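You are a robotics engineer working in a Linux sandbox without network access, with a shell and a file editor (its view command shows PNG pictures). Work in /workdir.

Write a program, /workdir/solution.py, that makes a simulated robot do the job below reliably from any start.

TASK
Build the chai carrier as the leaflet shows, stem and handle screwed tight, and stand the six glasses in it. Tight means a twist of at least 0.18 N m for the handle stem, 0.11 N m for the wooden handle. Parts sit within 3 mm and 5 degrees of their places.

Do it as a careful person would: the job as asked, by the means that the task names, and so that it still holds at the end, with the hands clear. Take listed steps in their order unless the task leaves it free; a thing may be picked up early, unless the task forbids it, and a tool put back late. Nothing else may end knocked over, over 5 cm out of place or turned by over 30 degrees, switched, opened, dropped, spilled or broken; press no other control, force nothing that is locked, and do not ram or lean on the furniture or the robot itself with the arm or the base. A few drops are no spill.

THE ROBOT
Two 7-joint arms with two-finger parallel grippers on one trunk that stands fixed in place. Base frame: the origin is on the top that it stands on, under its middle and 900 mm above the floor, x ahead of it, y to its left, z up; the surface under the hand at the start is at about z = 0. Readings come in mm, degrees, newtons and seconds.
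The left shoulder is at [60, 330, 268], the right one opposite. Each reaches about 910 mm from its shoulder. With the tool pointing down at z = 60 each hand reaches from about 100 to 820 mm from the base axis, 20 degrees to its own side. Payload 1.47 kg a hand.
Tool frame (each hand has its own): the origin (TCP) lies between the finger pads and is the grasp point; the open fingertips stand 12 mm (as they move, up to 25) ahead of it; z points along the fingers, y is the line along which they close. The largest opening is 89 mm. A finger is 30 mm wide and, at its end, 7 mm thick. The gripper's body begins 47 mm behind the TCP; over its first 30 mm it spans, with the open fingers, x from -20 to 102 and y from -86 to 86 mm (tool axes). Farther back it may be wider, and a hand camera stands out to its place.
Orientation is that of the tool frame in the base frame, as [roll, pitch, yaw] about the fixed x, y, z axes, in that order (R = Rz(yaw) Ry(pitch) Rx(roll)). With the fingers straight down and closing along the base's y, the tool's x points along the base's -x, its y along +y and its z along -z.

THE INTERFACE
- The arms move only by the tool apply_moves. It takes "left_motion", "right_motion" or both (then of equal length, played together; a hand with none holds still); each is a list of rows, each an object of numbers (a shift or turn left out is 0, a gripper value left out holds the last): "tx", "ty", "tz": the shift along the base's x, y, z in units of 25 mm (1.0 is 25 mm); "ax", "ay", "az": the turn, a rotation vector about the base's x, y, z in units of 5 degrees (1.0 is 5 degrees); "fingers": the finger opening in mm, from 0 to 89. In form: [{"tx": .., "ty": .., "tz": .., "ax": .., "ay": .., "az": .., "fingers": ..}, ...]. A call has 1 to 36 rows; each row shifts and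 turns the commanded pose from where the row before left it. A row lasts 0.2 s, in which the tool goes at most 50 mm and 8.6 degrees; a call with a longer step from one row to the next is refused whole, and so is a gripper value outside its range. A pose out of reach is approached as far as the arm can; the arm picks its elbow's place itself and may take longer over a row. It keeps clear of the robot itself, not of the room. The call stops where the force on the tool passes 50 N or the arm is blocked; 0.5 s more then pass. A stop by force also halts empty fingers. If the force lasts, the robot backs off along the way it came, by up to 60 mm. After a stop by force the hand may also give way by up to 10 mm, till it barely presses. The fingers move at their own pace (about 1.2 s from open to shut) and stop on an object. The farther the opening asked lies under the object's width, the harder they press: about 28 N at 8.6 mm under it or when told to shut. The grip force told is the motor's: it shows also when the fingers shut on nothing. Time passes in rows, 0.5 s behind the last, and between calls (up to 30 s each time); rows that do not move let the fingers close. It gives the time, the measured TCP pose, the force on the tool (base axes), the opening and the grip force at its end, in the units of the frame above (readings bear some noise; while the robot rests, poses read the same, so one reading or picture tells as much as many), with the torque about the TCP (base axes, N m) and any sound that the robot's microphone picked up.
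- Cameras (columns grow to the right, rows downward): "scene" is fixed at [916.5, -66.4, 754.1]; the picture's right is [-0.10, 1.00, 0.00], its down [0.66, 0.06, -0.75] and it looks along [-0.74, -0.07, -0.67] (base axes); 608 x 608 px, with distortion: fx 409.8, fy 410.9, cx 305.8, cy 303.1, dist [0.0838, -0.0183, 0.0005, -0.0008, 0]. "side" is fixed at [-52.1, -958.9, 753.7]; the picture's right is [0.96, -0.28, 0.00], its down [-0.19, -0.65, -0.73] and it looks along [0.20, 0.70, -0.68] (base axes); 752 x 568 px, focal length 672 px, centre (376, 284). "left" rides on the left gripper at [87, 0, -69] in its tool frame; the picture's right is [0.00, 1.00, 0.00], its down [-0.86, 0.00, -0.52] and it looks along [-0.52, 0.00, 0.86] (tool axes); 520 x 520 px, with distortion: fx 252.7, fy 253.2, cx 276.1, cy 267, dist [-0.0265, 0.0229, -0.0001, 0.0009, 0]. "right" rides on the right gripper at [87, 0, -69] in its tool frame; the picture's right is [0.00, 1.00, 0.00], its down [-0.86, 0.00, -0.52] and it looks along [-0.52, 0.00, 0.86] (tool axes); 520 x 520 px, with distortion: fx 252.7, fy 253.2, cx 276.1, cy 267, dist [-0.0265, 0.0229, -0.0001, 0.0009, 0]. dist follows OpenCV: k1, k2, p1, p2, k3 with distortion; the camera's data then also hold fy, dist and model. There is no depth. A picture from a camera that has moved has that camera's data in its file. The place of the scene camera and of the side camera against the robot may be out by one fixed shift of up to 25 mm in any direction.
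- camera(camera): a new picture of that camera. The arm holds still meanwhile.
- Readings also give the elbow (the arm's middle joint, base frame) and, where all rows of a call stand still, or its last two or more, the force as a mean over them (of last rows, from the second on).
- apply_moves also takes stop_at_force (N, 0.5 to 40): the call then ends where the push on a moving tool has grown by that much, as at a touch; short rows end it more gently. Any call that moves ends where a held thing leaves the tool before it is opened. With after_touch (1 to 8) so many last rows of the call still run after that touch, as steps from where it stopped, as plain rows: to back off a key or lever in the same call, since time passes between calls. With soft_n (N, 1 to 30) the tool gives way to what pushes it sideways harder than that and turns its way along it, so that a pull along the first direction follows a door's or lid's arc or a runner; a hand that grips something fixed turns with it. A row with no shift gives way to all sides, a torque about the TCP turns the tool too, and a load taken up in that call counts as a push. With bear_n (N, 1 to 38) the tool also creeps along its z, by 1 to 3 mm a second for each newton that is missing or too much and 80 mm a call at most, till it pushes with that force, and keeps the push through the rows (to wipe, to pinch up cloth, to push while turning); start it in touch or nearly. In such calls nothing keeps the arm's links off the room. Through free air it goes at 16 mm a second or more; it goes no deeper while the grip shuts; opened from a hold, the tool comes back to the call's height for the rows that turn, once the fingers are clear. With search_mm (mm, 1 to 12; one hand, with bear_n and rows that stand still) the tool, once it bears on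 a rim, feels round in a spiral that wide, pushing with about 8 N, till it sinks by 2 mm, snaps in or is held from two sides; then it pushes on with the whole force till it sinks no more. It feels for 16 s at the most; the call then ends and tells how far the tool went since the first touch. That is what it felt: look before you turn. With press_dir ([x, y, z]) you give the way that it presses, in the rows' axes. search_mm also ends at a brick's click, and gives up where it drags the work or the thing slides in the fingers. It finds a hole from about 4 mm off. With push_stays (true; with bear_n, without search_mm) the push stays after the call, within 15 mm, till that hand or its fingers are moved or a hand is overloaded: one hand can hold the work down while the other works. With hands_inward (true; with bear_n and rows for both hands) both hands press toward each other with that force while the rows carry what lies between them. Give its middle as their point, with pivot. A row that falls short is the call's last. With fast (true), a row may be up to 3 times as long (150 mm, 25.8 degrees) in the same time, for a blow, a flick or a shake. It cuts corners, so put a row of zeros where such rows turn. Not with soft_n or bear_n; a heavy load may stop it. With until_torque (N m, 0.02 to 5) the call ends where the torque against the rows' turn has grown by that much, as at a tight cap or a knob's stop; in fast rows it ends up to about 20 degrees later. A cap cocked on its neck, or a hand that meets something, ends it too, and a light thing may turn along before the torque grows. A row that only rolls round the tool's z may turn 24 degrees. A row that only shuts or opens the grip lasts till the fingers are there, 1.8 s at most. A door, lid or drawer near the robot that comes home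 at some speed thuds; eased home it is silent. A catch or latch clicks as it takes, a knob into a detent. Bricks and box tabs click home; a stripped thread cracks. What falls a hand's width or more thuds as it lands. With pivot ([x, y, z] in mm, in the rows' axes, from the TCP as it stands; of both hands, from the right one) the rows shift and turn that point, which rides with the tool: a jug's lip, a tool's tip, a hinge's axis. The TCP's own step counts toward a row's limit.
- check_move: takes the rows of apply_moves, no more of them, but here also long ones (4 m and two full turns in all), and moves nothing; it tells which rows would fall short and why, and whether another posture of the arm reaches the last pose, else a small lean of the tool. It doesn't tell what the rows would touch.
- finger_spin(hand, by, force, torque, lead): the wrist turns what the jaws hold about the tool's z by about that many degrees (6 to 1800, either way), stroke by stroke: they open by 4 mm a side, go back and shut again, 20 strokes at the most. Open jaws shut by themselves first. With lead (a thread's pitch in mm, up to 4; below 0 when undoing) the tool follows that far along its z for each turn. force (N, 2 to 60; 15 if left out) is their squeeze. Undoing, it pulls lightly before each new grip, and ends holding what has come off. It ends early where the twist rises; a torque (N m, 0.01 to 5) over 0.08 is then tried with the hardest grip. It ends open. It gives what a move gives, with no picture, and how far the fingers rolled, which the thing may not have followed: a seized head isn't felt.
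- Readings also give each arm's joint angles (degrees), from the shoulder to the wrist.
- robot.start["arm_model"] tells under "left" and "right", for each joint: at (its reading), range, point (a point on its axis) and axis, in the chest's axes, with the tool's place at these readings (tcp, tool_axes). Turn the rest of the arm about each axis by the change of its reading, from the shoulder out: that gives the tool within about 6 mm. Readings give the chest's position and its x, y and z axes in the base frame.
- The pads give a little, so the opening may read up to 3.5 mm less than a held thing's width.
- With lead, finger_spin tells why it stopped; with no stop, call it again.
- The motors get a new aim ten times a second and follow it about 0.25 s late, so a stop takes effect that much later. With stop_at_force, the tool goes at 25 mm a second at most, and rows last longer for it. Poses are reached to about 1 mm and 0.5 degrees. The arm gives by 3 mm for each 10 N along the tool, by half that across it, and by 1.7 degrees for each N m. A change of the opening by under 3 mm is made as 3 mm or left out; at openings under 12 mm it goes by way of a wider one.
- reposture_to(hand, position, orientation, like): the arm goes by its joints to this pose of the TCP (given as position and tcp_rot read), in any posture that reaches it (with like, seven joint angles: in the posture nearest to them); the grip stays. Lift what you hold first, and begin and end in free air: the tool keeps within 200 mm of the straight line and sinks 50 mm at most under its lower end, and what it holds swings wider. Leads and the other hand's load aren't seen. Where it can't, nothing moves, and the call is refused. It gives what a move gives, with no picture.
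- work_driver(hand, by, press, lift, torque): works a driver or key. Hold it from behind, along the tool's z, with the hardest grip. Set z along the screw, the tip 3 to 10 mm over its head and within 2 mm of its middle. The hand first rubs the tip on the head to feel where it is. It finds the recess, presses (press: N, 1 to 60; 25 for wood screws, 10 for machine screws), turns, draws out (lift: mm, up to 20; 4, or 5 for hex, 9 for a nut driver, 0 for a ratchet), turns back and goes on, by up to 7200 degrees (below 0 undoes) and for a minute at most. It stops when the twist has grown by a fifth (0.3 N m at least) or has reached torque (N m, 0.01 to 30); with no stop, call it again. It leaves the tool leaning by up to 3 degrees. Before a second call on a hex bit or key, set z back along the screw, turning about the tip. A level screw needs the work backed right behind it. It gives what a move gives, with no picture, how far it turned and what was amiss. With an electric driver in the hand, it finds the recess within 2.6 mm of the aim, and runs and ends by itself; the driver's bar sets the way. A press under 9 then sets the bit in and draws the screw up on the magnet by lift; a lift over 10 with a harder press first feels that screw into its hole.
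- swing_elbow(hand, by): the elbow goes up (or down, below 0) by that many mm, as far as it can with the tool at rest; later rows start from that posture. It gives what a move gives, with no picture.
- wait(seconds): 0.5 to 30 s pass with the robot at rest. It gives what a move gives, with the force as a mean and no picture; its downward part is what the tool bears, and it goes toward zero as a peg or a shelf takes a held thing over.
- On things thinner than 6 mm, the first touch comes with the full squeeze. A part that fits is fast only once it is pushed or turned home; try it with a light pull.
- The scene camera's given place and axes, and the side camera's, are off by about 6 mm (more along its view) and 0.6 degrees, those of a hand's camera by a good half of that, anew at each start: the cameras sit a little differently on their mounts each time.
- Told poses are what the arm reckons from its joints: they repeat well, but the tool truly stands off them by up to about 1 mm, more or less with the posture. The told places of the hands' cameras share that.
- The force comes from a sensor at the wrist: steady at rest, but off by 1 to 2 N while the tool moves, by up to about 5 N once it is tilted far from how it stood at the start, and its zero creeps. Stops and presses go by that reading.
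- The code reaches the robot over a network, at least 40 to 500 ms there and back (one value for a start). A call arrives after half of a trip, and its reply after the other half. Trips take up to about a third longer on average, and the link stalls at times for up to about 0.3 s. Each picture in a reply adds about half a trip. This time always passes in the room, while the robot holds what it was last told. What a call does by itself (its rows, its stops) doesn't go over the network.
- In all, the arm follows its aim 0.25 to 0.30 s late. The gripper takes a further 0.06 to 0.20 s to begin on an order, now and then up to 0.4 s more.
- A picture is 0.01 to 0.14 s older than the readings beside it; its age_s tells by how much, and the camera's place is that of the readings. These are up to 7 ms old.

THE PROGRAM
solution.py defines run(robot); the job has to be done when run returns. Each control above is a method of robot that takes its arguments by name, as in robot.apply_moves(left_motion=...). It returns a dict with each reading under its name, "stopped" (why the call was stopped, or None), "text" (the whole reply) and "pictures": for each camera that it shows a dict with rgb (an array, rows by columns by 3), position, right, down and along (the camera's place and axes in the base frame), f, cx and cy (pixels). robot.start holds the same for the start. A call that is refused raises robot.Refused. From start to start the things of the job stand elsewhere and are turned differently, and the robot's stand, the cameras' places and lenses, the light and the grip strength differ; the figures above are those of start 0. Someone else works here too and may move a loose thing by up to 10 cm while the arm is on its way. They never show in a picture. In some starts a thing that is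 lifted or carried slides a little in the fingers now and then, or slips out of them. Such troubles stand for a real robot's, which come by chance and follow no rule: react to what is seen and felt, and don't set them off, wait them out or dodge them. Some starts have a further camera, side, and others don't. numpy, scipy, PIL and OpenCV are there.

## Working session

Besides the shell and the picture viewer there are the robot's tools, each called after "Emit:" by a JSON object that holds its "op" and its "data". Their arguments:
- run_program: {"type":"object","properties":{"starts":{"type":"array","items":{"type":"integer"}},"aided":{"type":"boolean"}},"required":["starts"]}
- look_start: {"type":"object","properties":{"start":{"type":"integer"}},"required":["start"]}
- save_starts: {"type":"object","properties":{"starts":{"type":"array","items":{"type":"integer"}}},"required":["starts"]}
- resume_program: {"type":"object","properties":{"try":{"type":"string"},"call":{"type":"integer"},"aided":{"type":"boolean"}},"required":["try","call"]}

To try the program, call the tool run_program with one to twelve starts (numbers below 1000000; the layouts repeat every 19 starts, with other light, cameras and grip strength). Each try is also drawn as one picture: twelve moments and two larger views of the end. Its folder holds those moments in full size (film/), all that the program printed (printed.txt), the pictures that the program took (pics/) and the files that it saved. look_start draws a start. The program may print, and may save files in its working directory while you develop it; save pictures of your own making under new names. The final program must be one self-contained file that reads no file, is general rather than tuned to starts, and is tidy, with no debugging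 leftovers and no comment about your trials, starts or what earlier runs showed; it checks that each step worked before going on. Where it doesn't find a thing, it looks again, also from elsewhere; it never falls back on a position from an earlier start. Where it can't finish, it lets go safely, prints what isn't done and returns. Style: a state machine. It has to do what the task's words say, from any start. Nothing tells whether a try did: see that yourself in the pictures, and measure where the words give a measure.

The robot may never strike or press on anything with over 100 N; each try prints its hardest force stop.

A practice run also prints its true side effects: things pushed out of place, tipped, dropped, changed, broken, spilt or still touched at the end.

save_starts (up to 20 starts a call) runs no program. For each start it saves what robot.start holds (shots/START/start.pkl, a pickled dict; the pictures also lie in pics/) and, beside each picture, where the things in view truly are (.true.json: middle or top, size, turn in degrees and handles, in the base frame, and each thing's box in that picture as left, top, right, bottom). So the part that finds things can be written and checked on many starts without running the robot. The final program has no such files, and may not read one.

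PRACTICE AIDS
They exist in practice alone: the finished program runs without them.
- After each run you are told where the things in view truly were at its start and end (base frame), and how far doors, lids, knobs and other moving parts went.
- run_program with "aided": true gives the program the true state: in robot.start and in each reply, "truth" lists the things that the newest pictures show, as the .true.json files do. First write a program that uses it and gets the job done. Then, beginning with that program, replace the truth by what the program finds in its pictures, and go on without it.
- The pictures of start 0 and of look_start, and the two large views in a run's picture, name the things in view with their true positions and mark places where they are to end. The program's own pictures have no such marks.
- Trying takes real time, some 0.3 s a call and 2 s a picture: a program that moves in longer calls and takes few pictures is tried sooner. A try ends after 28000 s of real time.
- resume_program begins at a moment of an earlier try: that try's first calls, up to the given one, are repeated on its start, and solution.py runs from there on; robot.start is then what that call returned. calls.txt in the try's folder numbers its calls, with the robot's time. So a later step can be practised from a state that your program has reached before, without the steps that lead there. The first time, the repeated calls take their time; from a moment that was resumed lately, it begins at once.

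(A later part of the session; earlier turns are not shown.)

```bash
cd /workdir; cat src/i_job.py; cat dev/x_log.py dev/x_oracle.py dev/tr.sh; cat dev/off.py
```

```text
# ---------------------------------------------------------------- the job

class Job:
    """The state machine. Each state does one piece of work and names the next state."""

    MOST_TROUBLES = 14
    MOST_STEPS = 90

    def __init__(self, robot):
        self.world, readings = World(), dict(robot.start)
        self.arms = right, left = [Arm(robot, name, readings, self.world) for name in ('right', 'left')]
        right.other, left.other = left, right
        self.eyes = Eyes(robot, self.world, self.arms)
        self.planner = Planner(self.world, self.arms)
        self.hands = Hands(self.world, self.eyes, self.planner)
        self.troubles = []

    def run(self):
        state = self.survey
        for _ in range(self.MOST_STEPS):
            try:
                state = state()
            except Trouble as trouble:
                self.troubles.append(str(trouble))
                state = self.recover
            if state is None:
                return
            if len(self.troubles) > self.MOST_TROUBLES:
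                break
        self.give_up()

    # Helpers

    def next_step(self):
        kind = self.world.due()
        if kind in TWISTS and self.world.built(kind):
            return self.screw_tight
        return {'pillar': self.fit_pillar, 'rack': self.fit_rack, 'stem': self.start_thread, 'glass': self.stand_glass,
                'handle': self.start_thread, None: self.verify}[kind]

    def view_from(self, arm, choices):
        """A view from the cheapest of the (cost, pose) choices that the arm reaches, as a list of one or none."""
        costs, poses = zip(*choices)
        stations = arm.stations(poses, np.array(costs), arm.bulk(89), [], 0)
        return [self.eyes.look(arm)] if stations and self.hands.hover(arm, stations) else []

    def sweep(self, arm, x):
        """Views of the arm's side of the table from high up."""
        return [view for y in ((380, 170, -40) if arm.shoulder[1] > 0 else (-540, -330, -110))
                for view in self.view_from(arm, [(cost, shift(x, y, 380) @ tool(yaw, lean)) for cost, yaw, lean in
                                                 ((0, 0, 15), (5, 20, 15), (5, -20, 15), (10, 180, 22))])]

    def circle_base(self, arm):
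        """Three views of the base with the hand turned all round."""
        x, y, _ = self.world.one('base').place
        stations = arm.stations([shift(np.clip(x, 250, 330), y, 240) @ tool(yaw) for yaw in range(0, 360, 15)], 0,
                                arm.bulk(89), [], 0)
        self.hands.hover(arm, sorted(stations, key=lambda station: station.cost + .3 * abs(
            station.posture[6] - 120 * np.sign(arm.shoulder[1]))))
        views, step = [self.eyes.look(arm)], min(arm.roll_room(1) / 2, 120)
        for _ in range(2):
            arm.move(*rolled(arm.aim, step), twist=23)
            views.append(self.eyes.look(arm))
        return views

    def fetch(self, kind, seats, leans=LEANS):
        """Brings a loose part over one of the seats: the arm and that seat, or None if it had to make room first."""
        base = self.world.one('base')
        parts = sorted(self.world.loose(kind), key=lambda part: (not part.upright, norm(part.place - base.place)))
        if not parts:
            raise Trouble(f'no loose {kind} was found')
        seats = [(0, pose) for seat in seats for pose in parts[0].likenesses(seat)]
        targets = [(0, base.pose @ seat) for _, seat in seats]
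        ready = [part for part in parts if part.upright or kind == 'pillar']
        for part in ready:
            plan = self.planner.plan(part, targets, leans)
            if plan:
                self.hands.pick(part, plan)
                return plan.arm, self.hands.carry(plan.arm, seats, base)
        if ready:
            self.hands.make_room(ready[0], targets, leans)
        else:
            self.hands.set_aside(parts[0])
        return None

    def confirm(self, arm, part):
        """Looks at a part that has just been let go in its seat."""
        views = [self.eyes.look(arm)]
        if not (self.eyes.follow_carrier(views) and self.eyes.shows(views, part)):
            part.seat = None
            raise Trouble(f'the {part.kind} does not show in its seat')

    # States

    def survey(self):
        """Looks the table over with both hands, again from elsewhere if something is missing."""
        views = []
        for x in 330, 230:
            for arm in self.arms[::-1]:
                views += self.sweep(arm, x)
                self.eyes.find_carrier(views)
                if arm not in self.eyes.calibrated and self.world.all('base'):
                    views += self.circle_base(arm)
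                    self.eyes.calibrate(arm, views)
            if len(self.eyes.calibrated) == 2 and self.eyes.find_parts(views):
                break
        return self.next_step() if self.world.built('pillar') else self.clear_site

    def clear_site(self):
        """Sees to it that all seats on the base are in reach, and stands the stem up while there is room for that."""
        pose, in_way = self.planner.site()
        lying_stems = [stem for stem in self.world.loose('stem') if not stem.upright]
        if in_way:
            self.hands.set_aside(in_way[0], [Thing('base', pose)])
        elif not np.allclose(pose, self.world.one('base').pose, atol=.01):
            self.hands.slide_base(pose)
        elif lying_stems:
            self.hands.set_aside(lying_stems[0])
        else:
            return self.next_step()
        return self.clear_site

    def fit_pillar(self):
        brought = self.fetch('pillar', self.world.open_seats('pillar'))
        if brought:
            arm, seat = brought
            pillar = arm.load
            self.hands.push_home(arm, self.hands.insert(arm, self.world.one('base').pose @ seat, 10), seat)
            self.confirm(arm, pillar)
        return self.next_step()

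    def fit_rack(self):
        brought = self.fetch('rack', self.world.open_seats('rack'))
        if brought:
            arm, seat = brought
            rack = arm.load
            over_stud = self.hands.insert(arm, self.world.one('base').pose @ seat, 22)
            self.hands.push_home(arm, self.hands.insert(arm, over_stud, 10, TURNED_ABOUT), seat)
            self.confirm(arm, rack)
        return self.next_step()

    def start_thread(self):
        """Sets the stem or the handle on its stud."""
        kind = self.world.due()
        brought = self.fetch(kind, self.world.open_seats(kind), leans=(0,))
        if brought:
            arm, seat = brought
            pose = self.hands.insert(arm, self.world.one('base').pose @ seat, 16 if kind == 'stem' else 12)
            arm.glide(pose @ inverse(arm.hold), pace=1, stop_at_force=4)
            arm.load.seat = seat
            self.world.move(arm.load, pose)
            if norm(arm.hold[:2, 2]) > .03 or norm(arm.hold[:2, 3]) > 2.5:
                self.hands.release(arm, shift(z=5) @ pose, seat)
        return self.next_step()

    def screw_tight(self):
        part = self.world.one(self.world.due())
        arm = next((arm for arm in self.arms if arm.load is part), None)
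        if arm is None:
            plan = self.planner.plan(part, [(0, pose) for pose in part.likenesses(part.pose)], leans=(0,))
            if not plan:
                raise Trouble(f'no grip turns the {part.kind}')
            self.hands.grasp(part, plan)
            arm = plan.arm
        try:
            self.hands.screw(arm)
        finally:
            self.hands.release(arm, part.pose, part.seat)
        return self.next_step()

    def stand_glass(self):
        seats = self.world.open_seats('glass')
        middle = [seat for seat in seats if seat[0, 3] == 0]
        brought = self.fetch('glass', middle or seats)
        if brought:
            arm, seat = brought
            glass = arm.load
            self.hands.set_down(arm, self.world.one('base').pose @ seat, seat)
            self.confirm(arm, glass)
        return self.next_step()

    def verify(self):
        """Takes the hands away from the finished carrier."""
        for arm in self.arms:
            arm.park()
        print('The chai carrier is built and the six glasses stand in it.')

    def recover(self):
        """Frees and raises the hands after a trouble."""
        for arm in self.arms:
            if arm.load and arm.holds() and arm.load.seat is None:
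                self.hands.put_back(arm)
            arm.load = None
            if arm.aim[2, 3] < 200:
                arm.move(min(arm.opening + 10, 89), shift(z=24) @ arm.aim, pace=8)
                arm.move(arm.raised(240))
        return self.survey

    def give_up(self):
        """Lets go of what the hands hold, on whatever is below, and tells what is left."""
        for arm in self.arms:
            try:
                if arm.load:
                    arm.glide(arm.raised(10), pace=5, stop_at_force=4)
                    arm.glide(arm.grip.opening)
                    arm.load = None
                arm.glide(arm.raised(max(arm.aim[2, 3], 250)), pace=15)
            except Trouble as trouble:
                self.troubles.append(str(trouble))
        left = [f'{kind} ({len(self.world.open_seats(kind))})' for kind in SEATS if self.world.open_seats(kind)]
        left += [f'tightening the {kind}' for kind in TWISTS if not any(part.tight for part in self.world.built(kind))]
        print('Not done:', ', '.join(left) or 'parking the arms')
        print('Last troubles:', '; '.join(self.troubles[-3:]))


def run(robot):
    Job(robot).run()
# ---- development logging (never in the final file)
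import pickle, time, traceback
np.set_printoptions(precision=1,suppress=True,linewidth=200)
KINDS={'carrier base':'base','glass rack':'rack','brass pillar':'pillar','chai glass':'glass','handle stem':'stem','wooden handle':'handle'}
LOG=open('log.txt','w',buffering=1); J=[None]; N=[0]; TRUTH=[[]]; SEEN={}; T0=time.time()
def log(*a): print('%6.1f'%J[0].arms[0].readings['clock'],*a,file=LOG)
def desc(x):
    if isinstance(x,Thing): return f'{x.kind}{x.middle.round(0)}'
    if isinstance(x,Arm): return x.name
    if isinstance(x,Plan): return f'plan({x.cost:.0f},{x.arm.name},g{x.grip.cost:.0f})'
    if isinstance(x,np.ndarray) and x.shape==(4,4): return f'{x[:3,3]}'
    if isinstance(x,(str,int,float,bool,np.floating,np.bool_)) or x is None: return str(round(x,1) if isinstance(x,float) else x)
    return ''
def trace(cls,name,after=None,before=True):
    f=getattr(cls,name)
    def g(s,*a,**k):
        if before: log(name,*[desc(x) for x in a])
        try: r=f(s,*a,**k)
        except Trouble as t:
            if not getattr(t,'told',0): t.told=1; log('TROUBLE in',name,':',t)
            raise
        if after: after(s,r,*a)
        return r
    setattr(cls,name,g)
for n in 'survey clear_site fit_pillar fit_rack start_thread screw_tight stand_glass verify recover give_up'.split(): trace(Job,n)
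for n in 'put_back set_aside slide_base'.split(): trace(Hands,n)
def true_of(kind,c):
    ts=[t for t in TRUTH[0] if KINDS[t['name']]==kind]
    return min(ts,key=lambda t:norm(t['centre']-c)) if ts else None
def cmp(thing,pose=None):
    th=Thing(thing.kind,thing.pose if pose is None else pose); t=true_of(th.kind,th.middle)
    return '' if not t else f"true-est {t['centre']-th.middle} yaw {t['yaw']} est {heading(th.pose[:,0]):.1f} tilt {t['tilt']}"
trace(Hands,'grasp',lambda s,r,thing,plan: log('  grasped w',plan.arm.opening,'hold',plan.arm.hold[:3,3],'F',plan.arm.read('wrist_force'),'q',plan.arm.posture))
trace(Hands,'insert',lambda s,r,arm,pose,*a: log('  inserted off',(r-pose)[:2,3],'F',arm.read('wrist_force'),'T',arm.readings[arm.name+'_torque']),False)
trace(Hands,'lower',lambda s,r,arm,pose: log('  lowered %.1f'%r,(arm.pose@arm.hold-pose)[:2,3],'F',arm.read('wrist_force')),False)
trace(Eyes,'follow',lambda s,r,views,thing,*a: log('  follow',desc(thing),'LOST' if r is None else ('moved %s '%(r-thing.pose)[:2,3]+cmp(thing,r)),'score %.2f seen %.2f'%LAST[0][1:]),False)
trace(Eyes,'shows',lambda s,r,views,thing: (r or len(views)==1) and log('  shows',desc(thing),r,'score %.2f'%LAST[0].score,(LAST[0].pose-thing.pose)[:3,3],cmp(thing)),False)
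def _insp(s,r,view):
    a=view.arm; th=Thing(a.load.kind,a.pose@a.hold); t=true_of(th.kind,th.middle)
    d=None if not t else (t['centre']-th.middle)@a.pose[:3,:3]
    log('  inspect','SHIFTED' if r else '',a.hold[:3,3],'w',a.opening,'true-est(tool)',d,'tilt',t and t['tilt'],'MISSED' if t and norm(d)>3.5 else '')
trace(Eyes,'inspect',_insp,False)
trace(Eyes,'newcomers',lambda s,r,*a: r and log('  NEWCOMER',desc(s.world.things[-1]),cmp(s.world.things[-1])),False)
trace(Eyes,'find_parts',lambda s,r,*a: log('  parts',r,*[desc(t)+'*'*(t.seat is not None)+'_'*(not t.upright) for t in s.world.things if t.kind in COUNTS]),False)
LAST=[Sighting(np.eye(4),0,0)]; _fit=fit
def fit(*a,**k): LAST[0]=_fit(*a,**k); return LAST[0]
def _look(s,arm):
    r=s.robot.camera(camera=arm.name); d=dict(r['pictures'][arm.name]); TRUTH[0]=[t for t in r.get('truth') or [] if t['name'] in KINDS]
    tag=[f.name for f in traceback.extract_stack() if f.name in('sweep','circle_base','grasp','carry','insert','confirm','verify')][-1]
    d.update(truth=r.get('truth'),tool=arm.pose,w=arm.opening,arm=arm.name,load=arm.load and arm.load.kind,hold=arm.hold,mount=arm.mount,
             world=[(t.kind,t.pose,t.seat) for t in s.world.things],clock=arm.readings['clock'])
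    pickle.dump(d,open(f'p{N[0]:03d}_{tag}.pkl','wb'))
    if tag not in('sweep','circle_base'): log('  picture',N[0],tag)
    N[0]+=1; return View(r['pictures'][arm.name],arm)
Eyes.look=_look
_call=Arm.call; CALLS=open('moves.txt','w',buffering=1)
def _c(s,control,**k):
    try: r=_call(s,control,**k)
    except Refusal as t: log('  REFUSED',t,s.name,s.posture,'->',np.array(k.get('like',[])),'other',s.other.posture); raise
    R=s.readings; snd=[l for l in R['text'].split('\n') if 'sound' in l or 'heard' in l]
    print('%6.1f'%R['clock'],control,s.name,len(k.get(s.name+'_motion',[])),{x:k[x] for x in k if x in('stop_at_force','until_torque')},s.pose[:3,3],'w',s.opening,'F',s.read('wrist_force'),'T',R[s.name+'_torque'],'q',s.posture,(r or '')[:70],snd or '',file=CALLS)
    if snd or r and not(set(k)&{'stop_at_force','until_torque'}) or r and 'left the' in r: log('  EVENT',control,r,snd,s.pose[:3,3])
    return r
Arm.call=_c
_screw=Hands.screw
def _s(s,arm):
    p=arm.load; y=heading(p.seat[:,0])
    try: _screw(s,arm)
    finally: log('  screwed',p.kind,'turned %.0f'%p.turned,'yaw %.0f -> %.0f'%(y,heading(p.seat[:,0])),'T',arm.readings[arm.name+'_torque'],'z',arm.pose[2,3])
Hands.screw=_s
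def run(robot):
    j=J[0]=Job(robot)
    try: j.run()
    finally: log('END troubles',len(j.troubles),'real %.0f cpu %.0f'%(time.time()-T0,time.process_time())); print('troubles',len(j.troubles))
Job.MOST_TROUBLES=4
_next=Job.next_step
def _n(s):
    if s.arms[0].readings['clock']>1500: s.troubles+=['dev time limit']*9
    return _next(s)
Job.next_step=_n
# ---- development only: the truth overrules the untested checks, and says so
HALF={'base':39,'rack':3,'pillar':30,'glass':42.5,'handle':16,'stem':45}
_inspect=Eyes.inspect
def _oi(s,view):
    a=view.arm; old=a.hold; r=_inspect(s,view)
    th=Thing(a.load.kind,a.pose@a.hold); t=true_of(th.kind,th.middle)
    if t and norm(t['centre']-th.middle)>3.5:
        a.hold=old; th=Thing(a.load.kind,a.pose@a.hold); d=t['centre']-th.middle; r=bool(norm(d)>3.5)
        if r: a.hold=inverse(a.pose)@shift(*d)@th.pose
        log('  ORACLE inspect',r,d)
    return r
Eyes.inspect=_oi
_shows=Eyes.shows
def _os(s,views,thing):
    r=_shows(s,views,thing)
    if len(views)==1:
        t=true_of(thing.kind,thing.middle); good=bool(t and norm(t['centre']-thing.middle)<6)
        if good!=r: log('  ORACLE shows',good); r=good
    return r
Eyes.shows=_os
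_new=Eyes.newcomers
def _on(s,view,place):
    n=len(s.world.things); r=_new(s,view,place)
    for g in s.world.things[n:]:
        t=true_of('glass',g.middle)
        if not t or norm(t['centre']-g.middle)>15: log('  ORACLE no newcomer'); s.world.things.remove(g)
    return len(s.world.things)>n
Eyes.newcomers=_on
#!/bin/bash
# tr.sh RUN: the events of each start
for d in $(ls -d /workdir/runs/$1_* | sort -V); do echo "== $(basename $d)"; grep "TROUBLE\|NEWCOMER\|EVENT\|END\|ORACLE\|SHIFTED\|MISSED\|screwed\|set_aside\|slide_base\|put_back\|parts False" $d/log.txt | cut -c1-${2:-150}; echo "   refusals: $(grep -c REFUSED $d/log.txt)"; done
# offline harness: loads the source parts and makes views from saved pictures
import glob,pickle,time,sys,os
exec(''.join(open(f).read() for f in sorted(glob.glob('/workdir/src/*.py'))))
np.set_printoptions(precision=1,suppress=True,linewidth=190)
KINDS={'carrier base':'base','glass rack':'rack','brass pillar':'pillar','chai glass':'glass','handle stem':'stem','wooden handle':'handle'}
HALF={'base':39,'rack':3,'pillar':30,'glass':42.5,'handle':16,'stem':45}
def true_pose(t):
    k=KINDS[t['name']]; c=np.array(t['centre'],float)
    if t['tilt']>60 and k in('stem','pillar','glass'): return lying(k,c,t['yaw'])
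    return shift(*c)@turn(z=t['yaw'])@shift(z=-HALF[k])
class FakeArm:
    def __init__(s,n): s.name=n; s.mount=np.eye(4); s.load=None
def mkview(p,arms):
    a=arms[p['arm']]; a.pose=p['tool']; a.opening=p['w']; a.load=p['load'] and Thing(p['load'],np.eye(4)); a.hold=p['hold']
    v=View(p,a); v.p=p; v.truth=[Thing(KINDS[t['name']],true_pose(t)) for t in p['truth'] or [] if t['name'] in KINDS]; return v
def load(d,pat='p*.pkl'):
    out=[]
    for f in sorted(glob.glob(d+'/'+pat)):
        p=pickle.load(open(f,'rb')); p['tag']=os.path.basename(f)[5:-4]; p['file']=f; out.append(p)
    return out
def draw(v,things,img=None,s=2,held=False,col=(255,0,255)):
    im=cv2.resize(v.p['rgb'] if img is None else np.dstack([(img*255).astype(np.uint8)]*3),None,fx=s,fy=s,interpolation=cv2.INTER_CUBIC)
    for t in things:
        for q in v.edges(t,0,held)[1]:
            x,y=np.round((q+.5)*s-.5).astype(int); im[y:y+1+(s>2),x:x+1+(s>2)]=col
    return im
def save(ims,n=3,f='/tmp/m.png'):
    ims=list(ims)
    while len(ims)%n: ims.append(np.zeros_like(ims[0]))
    cv2.imwrite(f,np.vstack([np.hstack(ims[i:i+n]) for i in range(0,len(ims),n)])[:,:,::-1])
class Stub: pass
def rebuild(f,start=None):
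    """World, arms and planner as they were at a logged picture."""
    p=pickle.load(open(glob.glob('/workdir/runs/'+f+'*.pkl')[0],'rb')); w=World()
    for k,pose,seat in p['world']:
        t=Thing(k,pose); t.seat=seat; t.tight=True; w.things.append(t)
    w.edge=max(t.place[0] for t in w.all('board'))+25
    return (w,)+stubs(w)+(p,)
def stubs(w,s=0):
    r=Stub(); r.start=pickle.load(open(f'/workdir/shots/{s}/start.pkl','rb')); rd=dict(r.start)
    arms=[Arm(r,n,rd,w) for n in('right','left')]; arms[0].other,arms[1].other=arms[1],arms[0]
    for a in arms: rd[a.name+'_joint angles']=a.PARK
    return arms,Planner(w,arms)
```

View /workdir/start0/pics/000_scene.png

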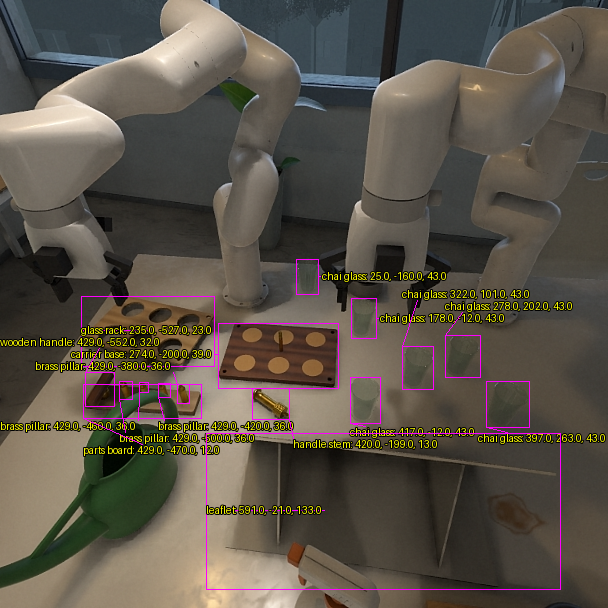

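```bash
cd /workdir; ls runs | tail -20; ls runs/023_start0 | head -30; dev/tr.sh 023 130 | head -120
```

```text
021_start71
021_start72
021_start73
022_start0
022_start2
022_start4
023_start0
023_start1
023_start10
023_start11
023_start2
023_start3
023_start4
023_start5
023_start6
023_start7
023_start8
023_start9
024_start0
024_start19
calls.txt
film
film.png
log.txt
moves.txt
p000_sweep.pkl
p001_sweep.pkl
p002_sweep.pkl
p003_circle_base.pkl
p004_circle_base.pkl
p005_circle_base.pkl
p006_sweep.pkl
p007_sweep.pkl
p008_sweep.pkl
p009_circle_base.pkl
p010_circle_base.pkl
p011_circle_base.pkl
p012_grasp.pkl
p013_carry.pkl
p014_confirm.pkl
p015_grasp.pkl
p016_carry.pkl
p017_confirm.pkl
p018_grasp.pkl
p019_carry.pkl
p020_confirm.pkl
p021_grasp.pkl
p022_carry.pkl
p023_confirm.pkl
p024_grasp.pkl
== 023_start0
 233.9 TROUBLE in insert : the rack does not go in
 233.9 put_back right
 237.1 TROUBLE in put_back : the right hand cannot get there
 237.1 put_back right
 238.9 TROUBLE in put_back : the right hand cannot get there
 238.9 put_back right
 240.8 TROUBLE in put_back : the right hand cannot get there
 240.8 put_back right
 242.7 TROUBLE in put_back : the right hand cannot get there
 252.9 END troubles 5 real 352 cpu 15
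   refusals: 0
== 023_start1
  54.1 slide_base [217.5 -35.    0. ]
 179.2   inspect SHIFTED [-0.4  0.  41.3] w 14.1 true-est(tool) [-1.3 -0.8  6.7] tilt 0 MISSED
 179.2   ORACLE inspect False [-1.3  0.8  0.3]
 210.3   inspect  [ 44.1 -39.   13.1] w 31.9 true-est(tool) [-1.2  1.5 13.7] tilt 13 MISSED
 210.3   ORACLE inspect True [  1.5  -1.3 -13.6]
 225.8 set_aside stem[110. 147.  13.]
 351.2   screwed stem turned 1457 yaw -105 -> -122 T [-0.03, -0.03, 0.28] z 131.3
 407.1   ORACLE shows True
 472.6   ORACLE shows True
 530.0   ORACLE shows True
 530.0 set_aside handle[ 430. -353.   32.]
 565.9   inspect SHIFTED [-0.2  0.  26.8] w 23.9 true-est(tool) [ 2.1 -0.1  4.5] tilt 1 MISSED
 565.9   ORACLE inspect False [-0.1  2.1 -0.5]
 592.6 TROUBLE in start_thread : the carrier is not where it was
 592.6 put_back right
 598.0   inspect  [ 0.5  0.  30.1] w 23.9 true-est(tool) [4.1 0.4 0.4] tilt 0 MISSED
 598.0   ORACLE inspect True [ 0.5  4.1 -0.4]
 600.8   inspect SHIFTED [ 4.6  0.5 20.5] w 23.9 true-est(tool) [ 0.2 -0.  10. ] tilt 0 MISSED
 600.8   ORACLE inspect False [-0.   0.2 -0. ]
 677.8 TROUBLE in start_thread : the carrier is not where it was
 677.8 put_back right
 683.3   inspect  [-0.2  0.  30.7] w 23.9 true-est(tool) [ 3.7  0.3 -0.5] tilt 0 MISSED
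 683.3   ORACLE inspect True [0.2 3.7 0.5]
 686.0   inspect SHIFTED [ 3.5  0.3 21.2] w 23.9 true-est(tool) [ 0.  -0.   9.6] tilt 0 MISSED
 686.0   ORACLE inspect False [-0.   0.  -0.6]
 762.5 TROUBLE in start_thread : the carrier is not where it was
 762.5 put_back right
 768.0   inspect  [ 0.2  0.  30.3] w 23.9 true-est(tool) [ 3.6  0.8 -0.4] tilt 1 MISSED
 768.0   ORACLE inspect True [0.7 3.6 0.4]
 770.7   inspect SHIFTED [ 3.9  0.8 20.9] w 23.9 true-est(tool) [-0.2 -0.2  8.9] tilt 1 MISSED
 770.7   ORACLE inspect False [-0.2 -0.1  0.1]
 839.7 TROUBLE in grasp : the fingers have no proper grip on the handle
 912.0 TROUBLE in start_thread : the carrier is not where it was
 919.1 END troubles 5 real 1336 cpu 40
   refusals: 0
== 023_start2
  77.9 slide_base [ 224.7 -262.8   -0. ]
 134.4   inspect SHIFTED [-0.1  0.1 66.4] w 13.6 true-est(tool) [ -1.5   0.2 -17.7] tilt 0 MISSED
 134.4   ORACLE inspect False [-0.3  1.5 -0.3]
 165.3   inspect SHIFTED [ 0.2 -0.  66.3] w 14.0 true-est(tool) [ -1.1  -0.2 -17.8] tilt 0 MISSED
 165.3   ORACLE inspect False [-0.6  0.9 -0.2]
 176.8 set_aside pillar[ 388. -462.    7.]
 210.5 set_aside pillar[ 388. -462.    7.]
 241.8 set_aside pillar[ 388. -462.    7.]
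 250.4 TROUBLE in grasp : the arm fell short
 307.6   parts False base[ 225. -250.   39.] pillar[ 296. -132.   36.]* pillar[ 152. -132.   36.]* pillar[ 297. -368.   36.]* rack
 359.0   parts False base[ 224. -250.   39.] pillar[ 296. -132.   36.]* pillar[ 152. -132.   36.]* pillar[ 297. -368.   36.]* rack
 397.5 TROUBLE in fit_pillar : the right hand cannot get there
 397.5 put_back right
 463.4   parts False base[ 224. -250.   39.] pillar[ 296. -132.   36.]* pillar[ 152. -132.   36.]* pillar[ 297. -368.   36.]* rack
 514.8   parts False base[ 224. -250.   39.] pillar[ 296. -132.   36.]* pillar[ 152. -132.   36.]* pillar[ 297. -368.   36.]* rack
 555.1 TROUBLE in fit_pillar : the right hand cannot get there
 555.1 put_back right
 569.4 TROUBLE in put_back : the arm fell short
 569.4 put_back right
 572.6 TROUBLE in put_back : the arm fell short
 584.8 END troubles 5 real 695 cpu 38
   refusals: 10
== 023_start3
 208.0 set_aside stem[114. -68.  13.]
 259.9 set_aside stem[ 275. -210.   13.]
 385.9   screwed stem turned 1454 yaw 150 -> 136 T [-0.01, 0.05, 0.3] z 133.0
 415.8   ORACLE shows True
 443.1   ORACLE shows True
 467.8   ORACLE shows True
 493.2   ORACLE shows True
 519.5 TROUBLE in stand_glass : the glass does not show in its seat
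 587.2 TROUBLE in stand_glass : the carrier is not where it was
 587.2 put_back left
 655.4 TROUBLE in grasp : the fingers have no proper grip on the glass
 719.5 TROUBLE in stand_glass : the carrier is not where it was
 719.5 put_back left
 797.9 TROUBLE in stand_glass : the carrier is not where it was
 810.4 END troubles 5 real 1196 cpu 52
   refusals: 0
== 023_start4
 182.7   ORACLE shows True
 214.4 set_aside stem[394. -99.  13.]
 248.0 set_aside stem[410. -90.  13.]
 368.1   screwed stem turned 1456 yaw 150 -> 134 T [0.02, -0.03, 0.28] z 132.6
 395.8   ORACLE shows True
 449.4   ORACLE shows True
 509.7   ORACLE shows True
 541.5 set_aside handle[ 430. -451.   32.]
 572.0   inspect SHIFTED [-0.1 -0.  23.6] w 24.0 true-est(tool) [0.9 0.8 6.5] tilt 1 MISSED
 572.0   ORACLE inspect False [1.2 0.4 0.5]
 596.2 TROUBLE in start_thread : the carrier is not where it was
 596.2 put_back right
 671.6 TROUBLE in start_thread : the carrier is not where it was
 671.6 put_back right
 748.0 TROUBLE in start_thread : the carrier is not where it was
 748.0 put_back right
 826.6 TROUBLE in start_thread : the carrier is not where it was
 826.6 put_back right
 905.3 TROUBLE in start_thread : the carrier is not where it was
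 912.1 END troubles 5 real 1300 cpu 44
   refusals: 0
== 023_start5
 220.9 set_aside stem[242. 225.  13.]
 251.7 set_aside stem[380. 105.  13.]
 376.3   screwed stem turned 1451 yaw 60 -> 49 T [-0.06, 0.05, 0.29] z 131.9
 395.2   inspect  [-0.4  0.  76.3] w 55.7 true-est(tool) [-1.4  3.2  0.8] tilt 4 MISSED
 395.2   ORACLE inspect True [ 2.4 -2.5 -0.8]
 406.7   ORACLE shows True
 466.8   ORACLE shows True
 556.5 set_aside handle[ 429. -351.   32.]
 585.4   inspect SHIFTED [12.1 -0.  44.8] w 24.0 true-est(tool) [ -0.1  -0.2 -15.3] tilt 0 MISSED
```

```bash
cd /workdir; cat dev/show.py dev/v8.py dev/v9.py dev/v10.py; for s in 3 4 5 7 8 9 10 11; do echo $s $(ls runs/023_start$s/*.pkl | wc -l) $(tail -1 runs/023_start$s/log.txt); done; grep -n "stand_glass\|picture" runs/023_start4/log.txt | sed -n 28,75p | cut -c1-60 | tr '\n' ';'
```

```text
exec(open('/workdir/dev/off.py').read())
ims=[]
for f in sys.argv[1:]:
    p=pickle.load(open(glob.glob('/workdir/runs/'+f+'*.pkl')[0],'rb')); ims.append(p['rgb'])
save(ims,3)
exec(open('/workdir/dev/off.py').read())
arms={n:FakeArm(n) for n in('left','right')}
ims=[]
for f in sys.argv[1:]:
    p=pickle.load(open(glob.glob('/workdir/runs/'+f+'*.pkl')[0],'rb')); a=arms[p['arm']]; a.mount=p['mount']
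    v=mkview(p,arms); p['rgb']=(255*(p['rgb']/255.)**.6).astype(np.uint8)
    th=[Thing(p['load'],p['tool']@p['hold'])] if p['load'] else []
    im=draw(v,th,held=True,s=3); ev=draw(v,th,img=v.evidence[SHAPES[p['load']][0][6]],held=True,s=3)
    ims+=[im[720:1500,610:1040],ev[720:1500,610:1040]]
save(ims,6)
exec(open('/workdir/dev/off.py').read())
arms={n:FakeArm(n) for n in('left','right')}
E=Eyes(None,None,None)
for f in sorted(glob.glob('/workdir/runs/'+sys.argv[1]+'*/p*.pkl')):
    if not('carry' in f or 'insert' in f): continue
    p=pickle.load(open(f,'rb')); a=arms[p['arm']]; a.mount=p['mount']
    if p['hold'][2,2]>-.99 : continue
    v=mkview(p,arms); th=Thing(p['load'],p['tool']@p['hold'])
    t=min([t for t in v.truth if t.kind==th.kind],key=lambda t:norm(t.middle-th.middle))
    t0=time.time(); r=E.inspect(v)
    print(f[14:],p['load'],'true',t.middle-th.middle,r,(a.pose@a.hold-th.pose)[:3,3],'%.2f'%(time.time()-t0))
# v10.py file... : picture with the true outlines, and evidence maps
exec(open('/workdir/dev/off.py').read())
arms={n:FakeArm(n) for n in('left','right')}
ims=[]; mats=sys.argv[1].split(',')
for f in sys.argv[2:]:
    p=pickle.load(open(glob.glob('/workdir/runs/'+f+'*.pkl')[0],'rb')); a=arms[p['arm']]; a.mount=p['mount']
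    v=mkview(p,arms); p['rgb']=(255*(p['rgb']/255.)**.7).astype(np.uint8)
    ims.append(draw(v,[],s=2)[100:900,150:950])
    ims+=[draw(v,[t for t in v.truth if SHAPES[t.kind][0][6]==m],img=v.evidence[m],s=2)[100:900,150:950] for m in mats if m]
save(ims,3)
3 83 810.4 END troubles 5 real 1196 cpu 52
4 92 912.1 END troubles 5 real 1300 cpu 44
5 96 949.8 END troubles 5 real 1349 cpu 46
7 55 669.6 END troubles 0 real 1147 cpu 31
8 55 758.5 END troubles 0 real 1223 cpu 26
9 64 736.2 END troubles 3 real 1045 cpu 39
10 32 391.4 END troubles 5 real 617 cpu 19
11 51 416.9 END troubles 5 real 506 cpu 44
112: 399.1   picture 37 grasp;115: 413.0   picture 38 carry;119: 422.2   picture 39 confirm;122: 422.2 stand_glass;124: 427.5   picture 40 grasp;127: 440.1   picture 41 carry;131: 449.4   picture 42 confirm;135: 449.4 stand_glass;137: 453.1   picture 43 grasp;140: 466.6   picture 44 carry;144: 475.8   picture 45 confirm;147: 475.8 stand_glass;149: 486.4   picture 46 grasp;152: 500.4   picture 47 carry;156: 509.7   picture 48 confirm;160: 509.7 stand_glass;162: 515.2   picture 49 grasp;165: 532.0   picture 50 carry;169: 541.5   picture 51 confirm;175: 554.5   picture 52 grasp;178: 572.0   picture 53 carry;184: 583.9   picture 54 grasp;187: 596.2   picture 55 carry;192: 600.5   picture 56 carry;201: 659.5   picture 63 grasp;204: 671.6   picture 64 carry;209: 676.6   picture 65 carry;218: 735.4   picture 72 grasp;221: 748.0   picture 73 carry;226: 753.0   picture 74 carry;235: 813.6   picture 81 grasp;238: 826.6   picture 82 carry;243: 831.5   picture 83 carry;252: 893.0   picture 90 grasp;255: 905.3   picture 91 carry;
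```

```bash
cd /workdir; export OMP_NUM_THREADS=1 OPENBLAS_NUM_THREADS=1; python dev/show.py 023_start4/p039 023_start4/p047 023_start4/p051 023_start4/p055 023_start4/p058 023_start4/p061
```

```text
(no output)
```

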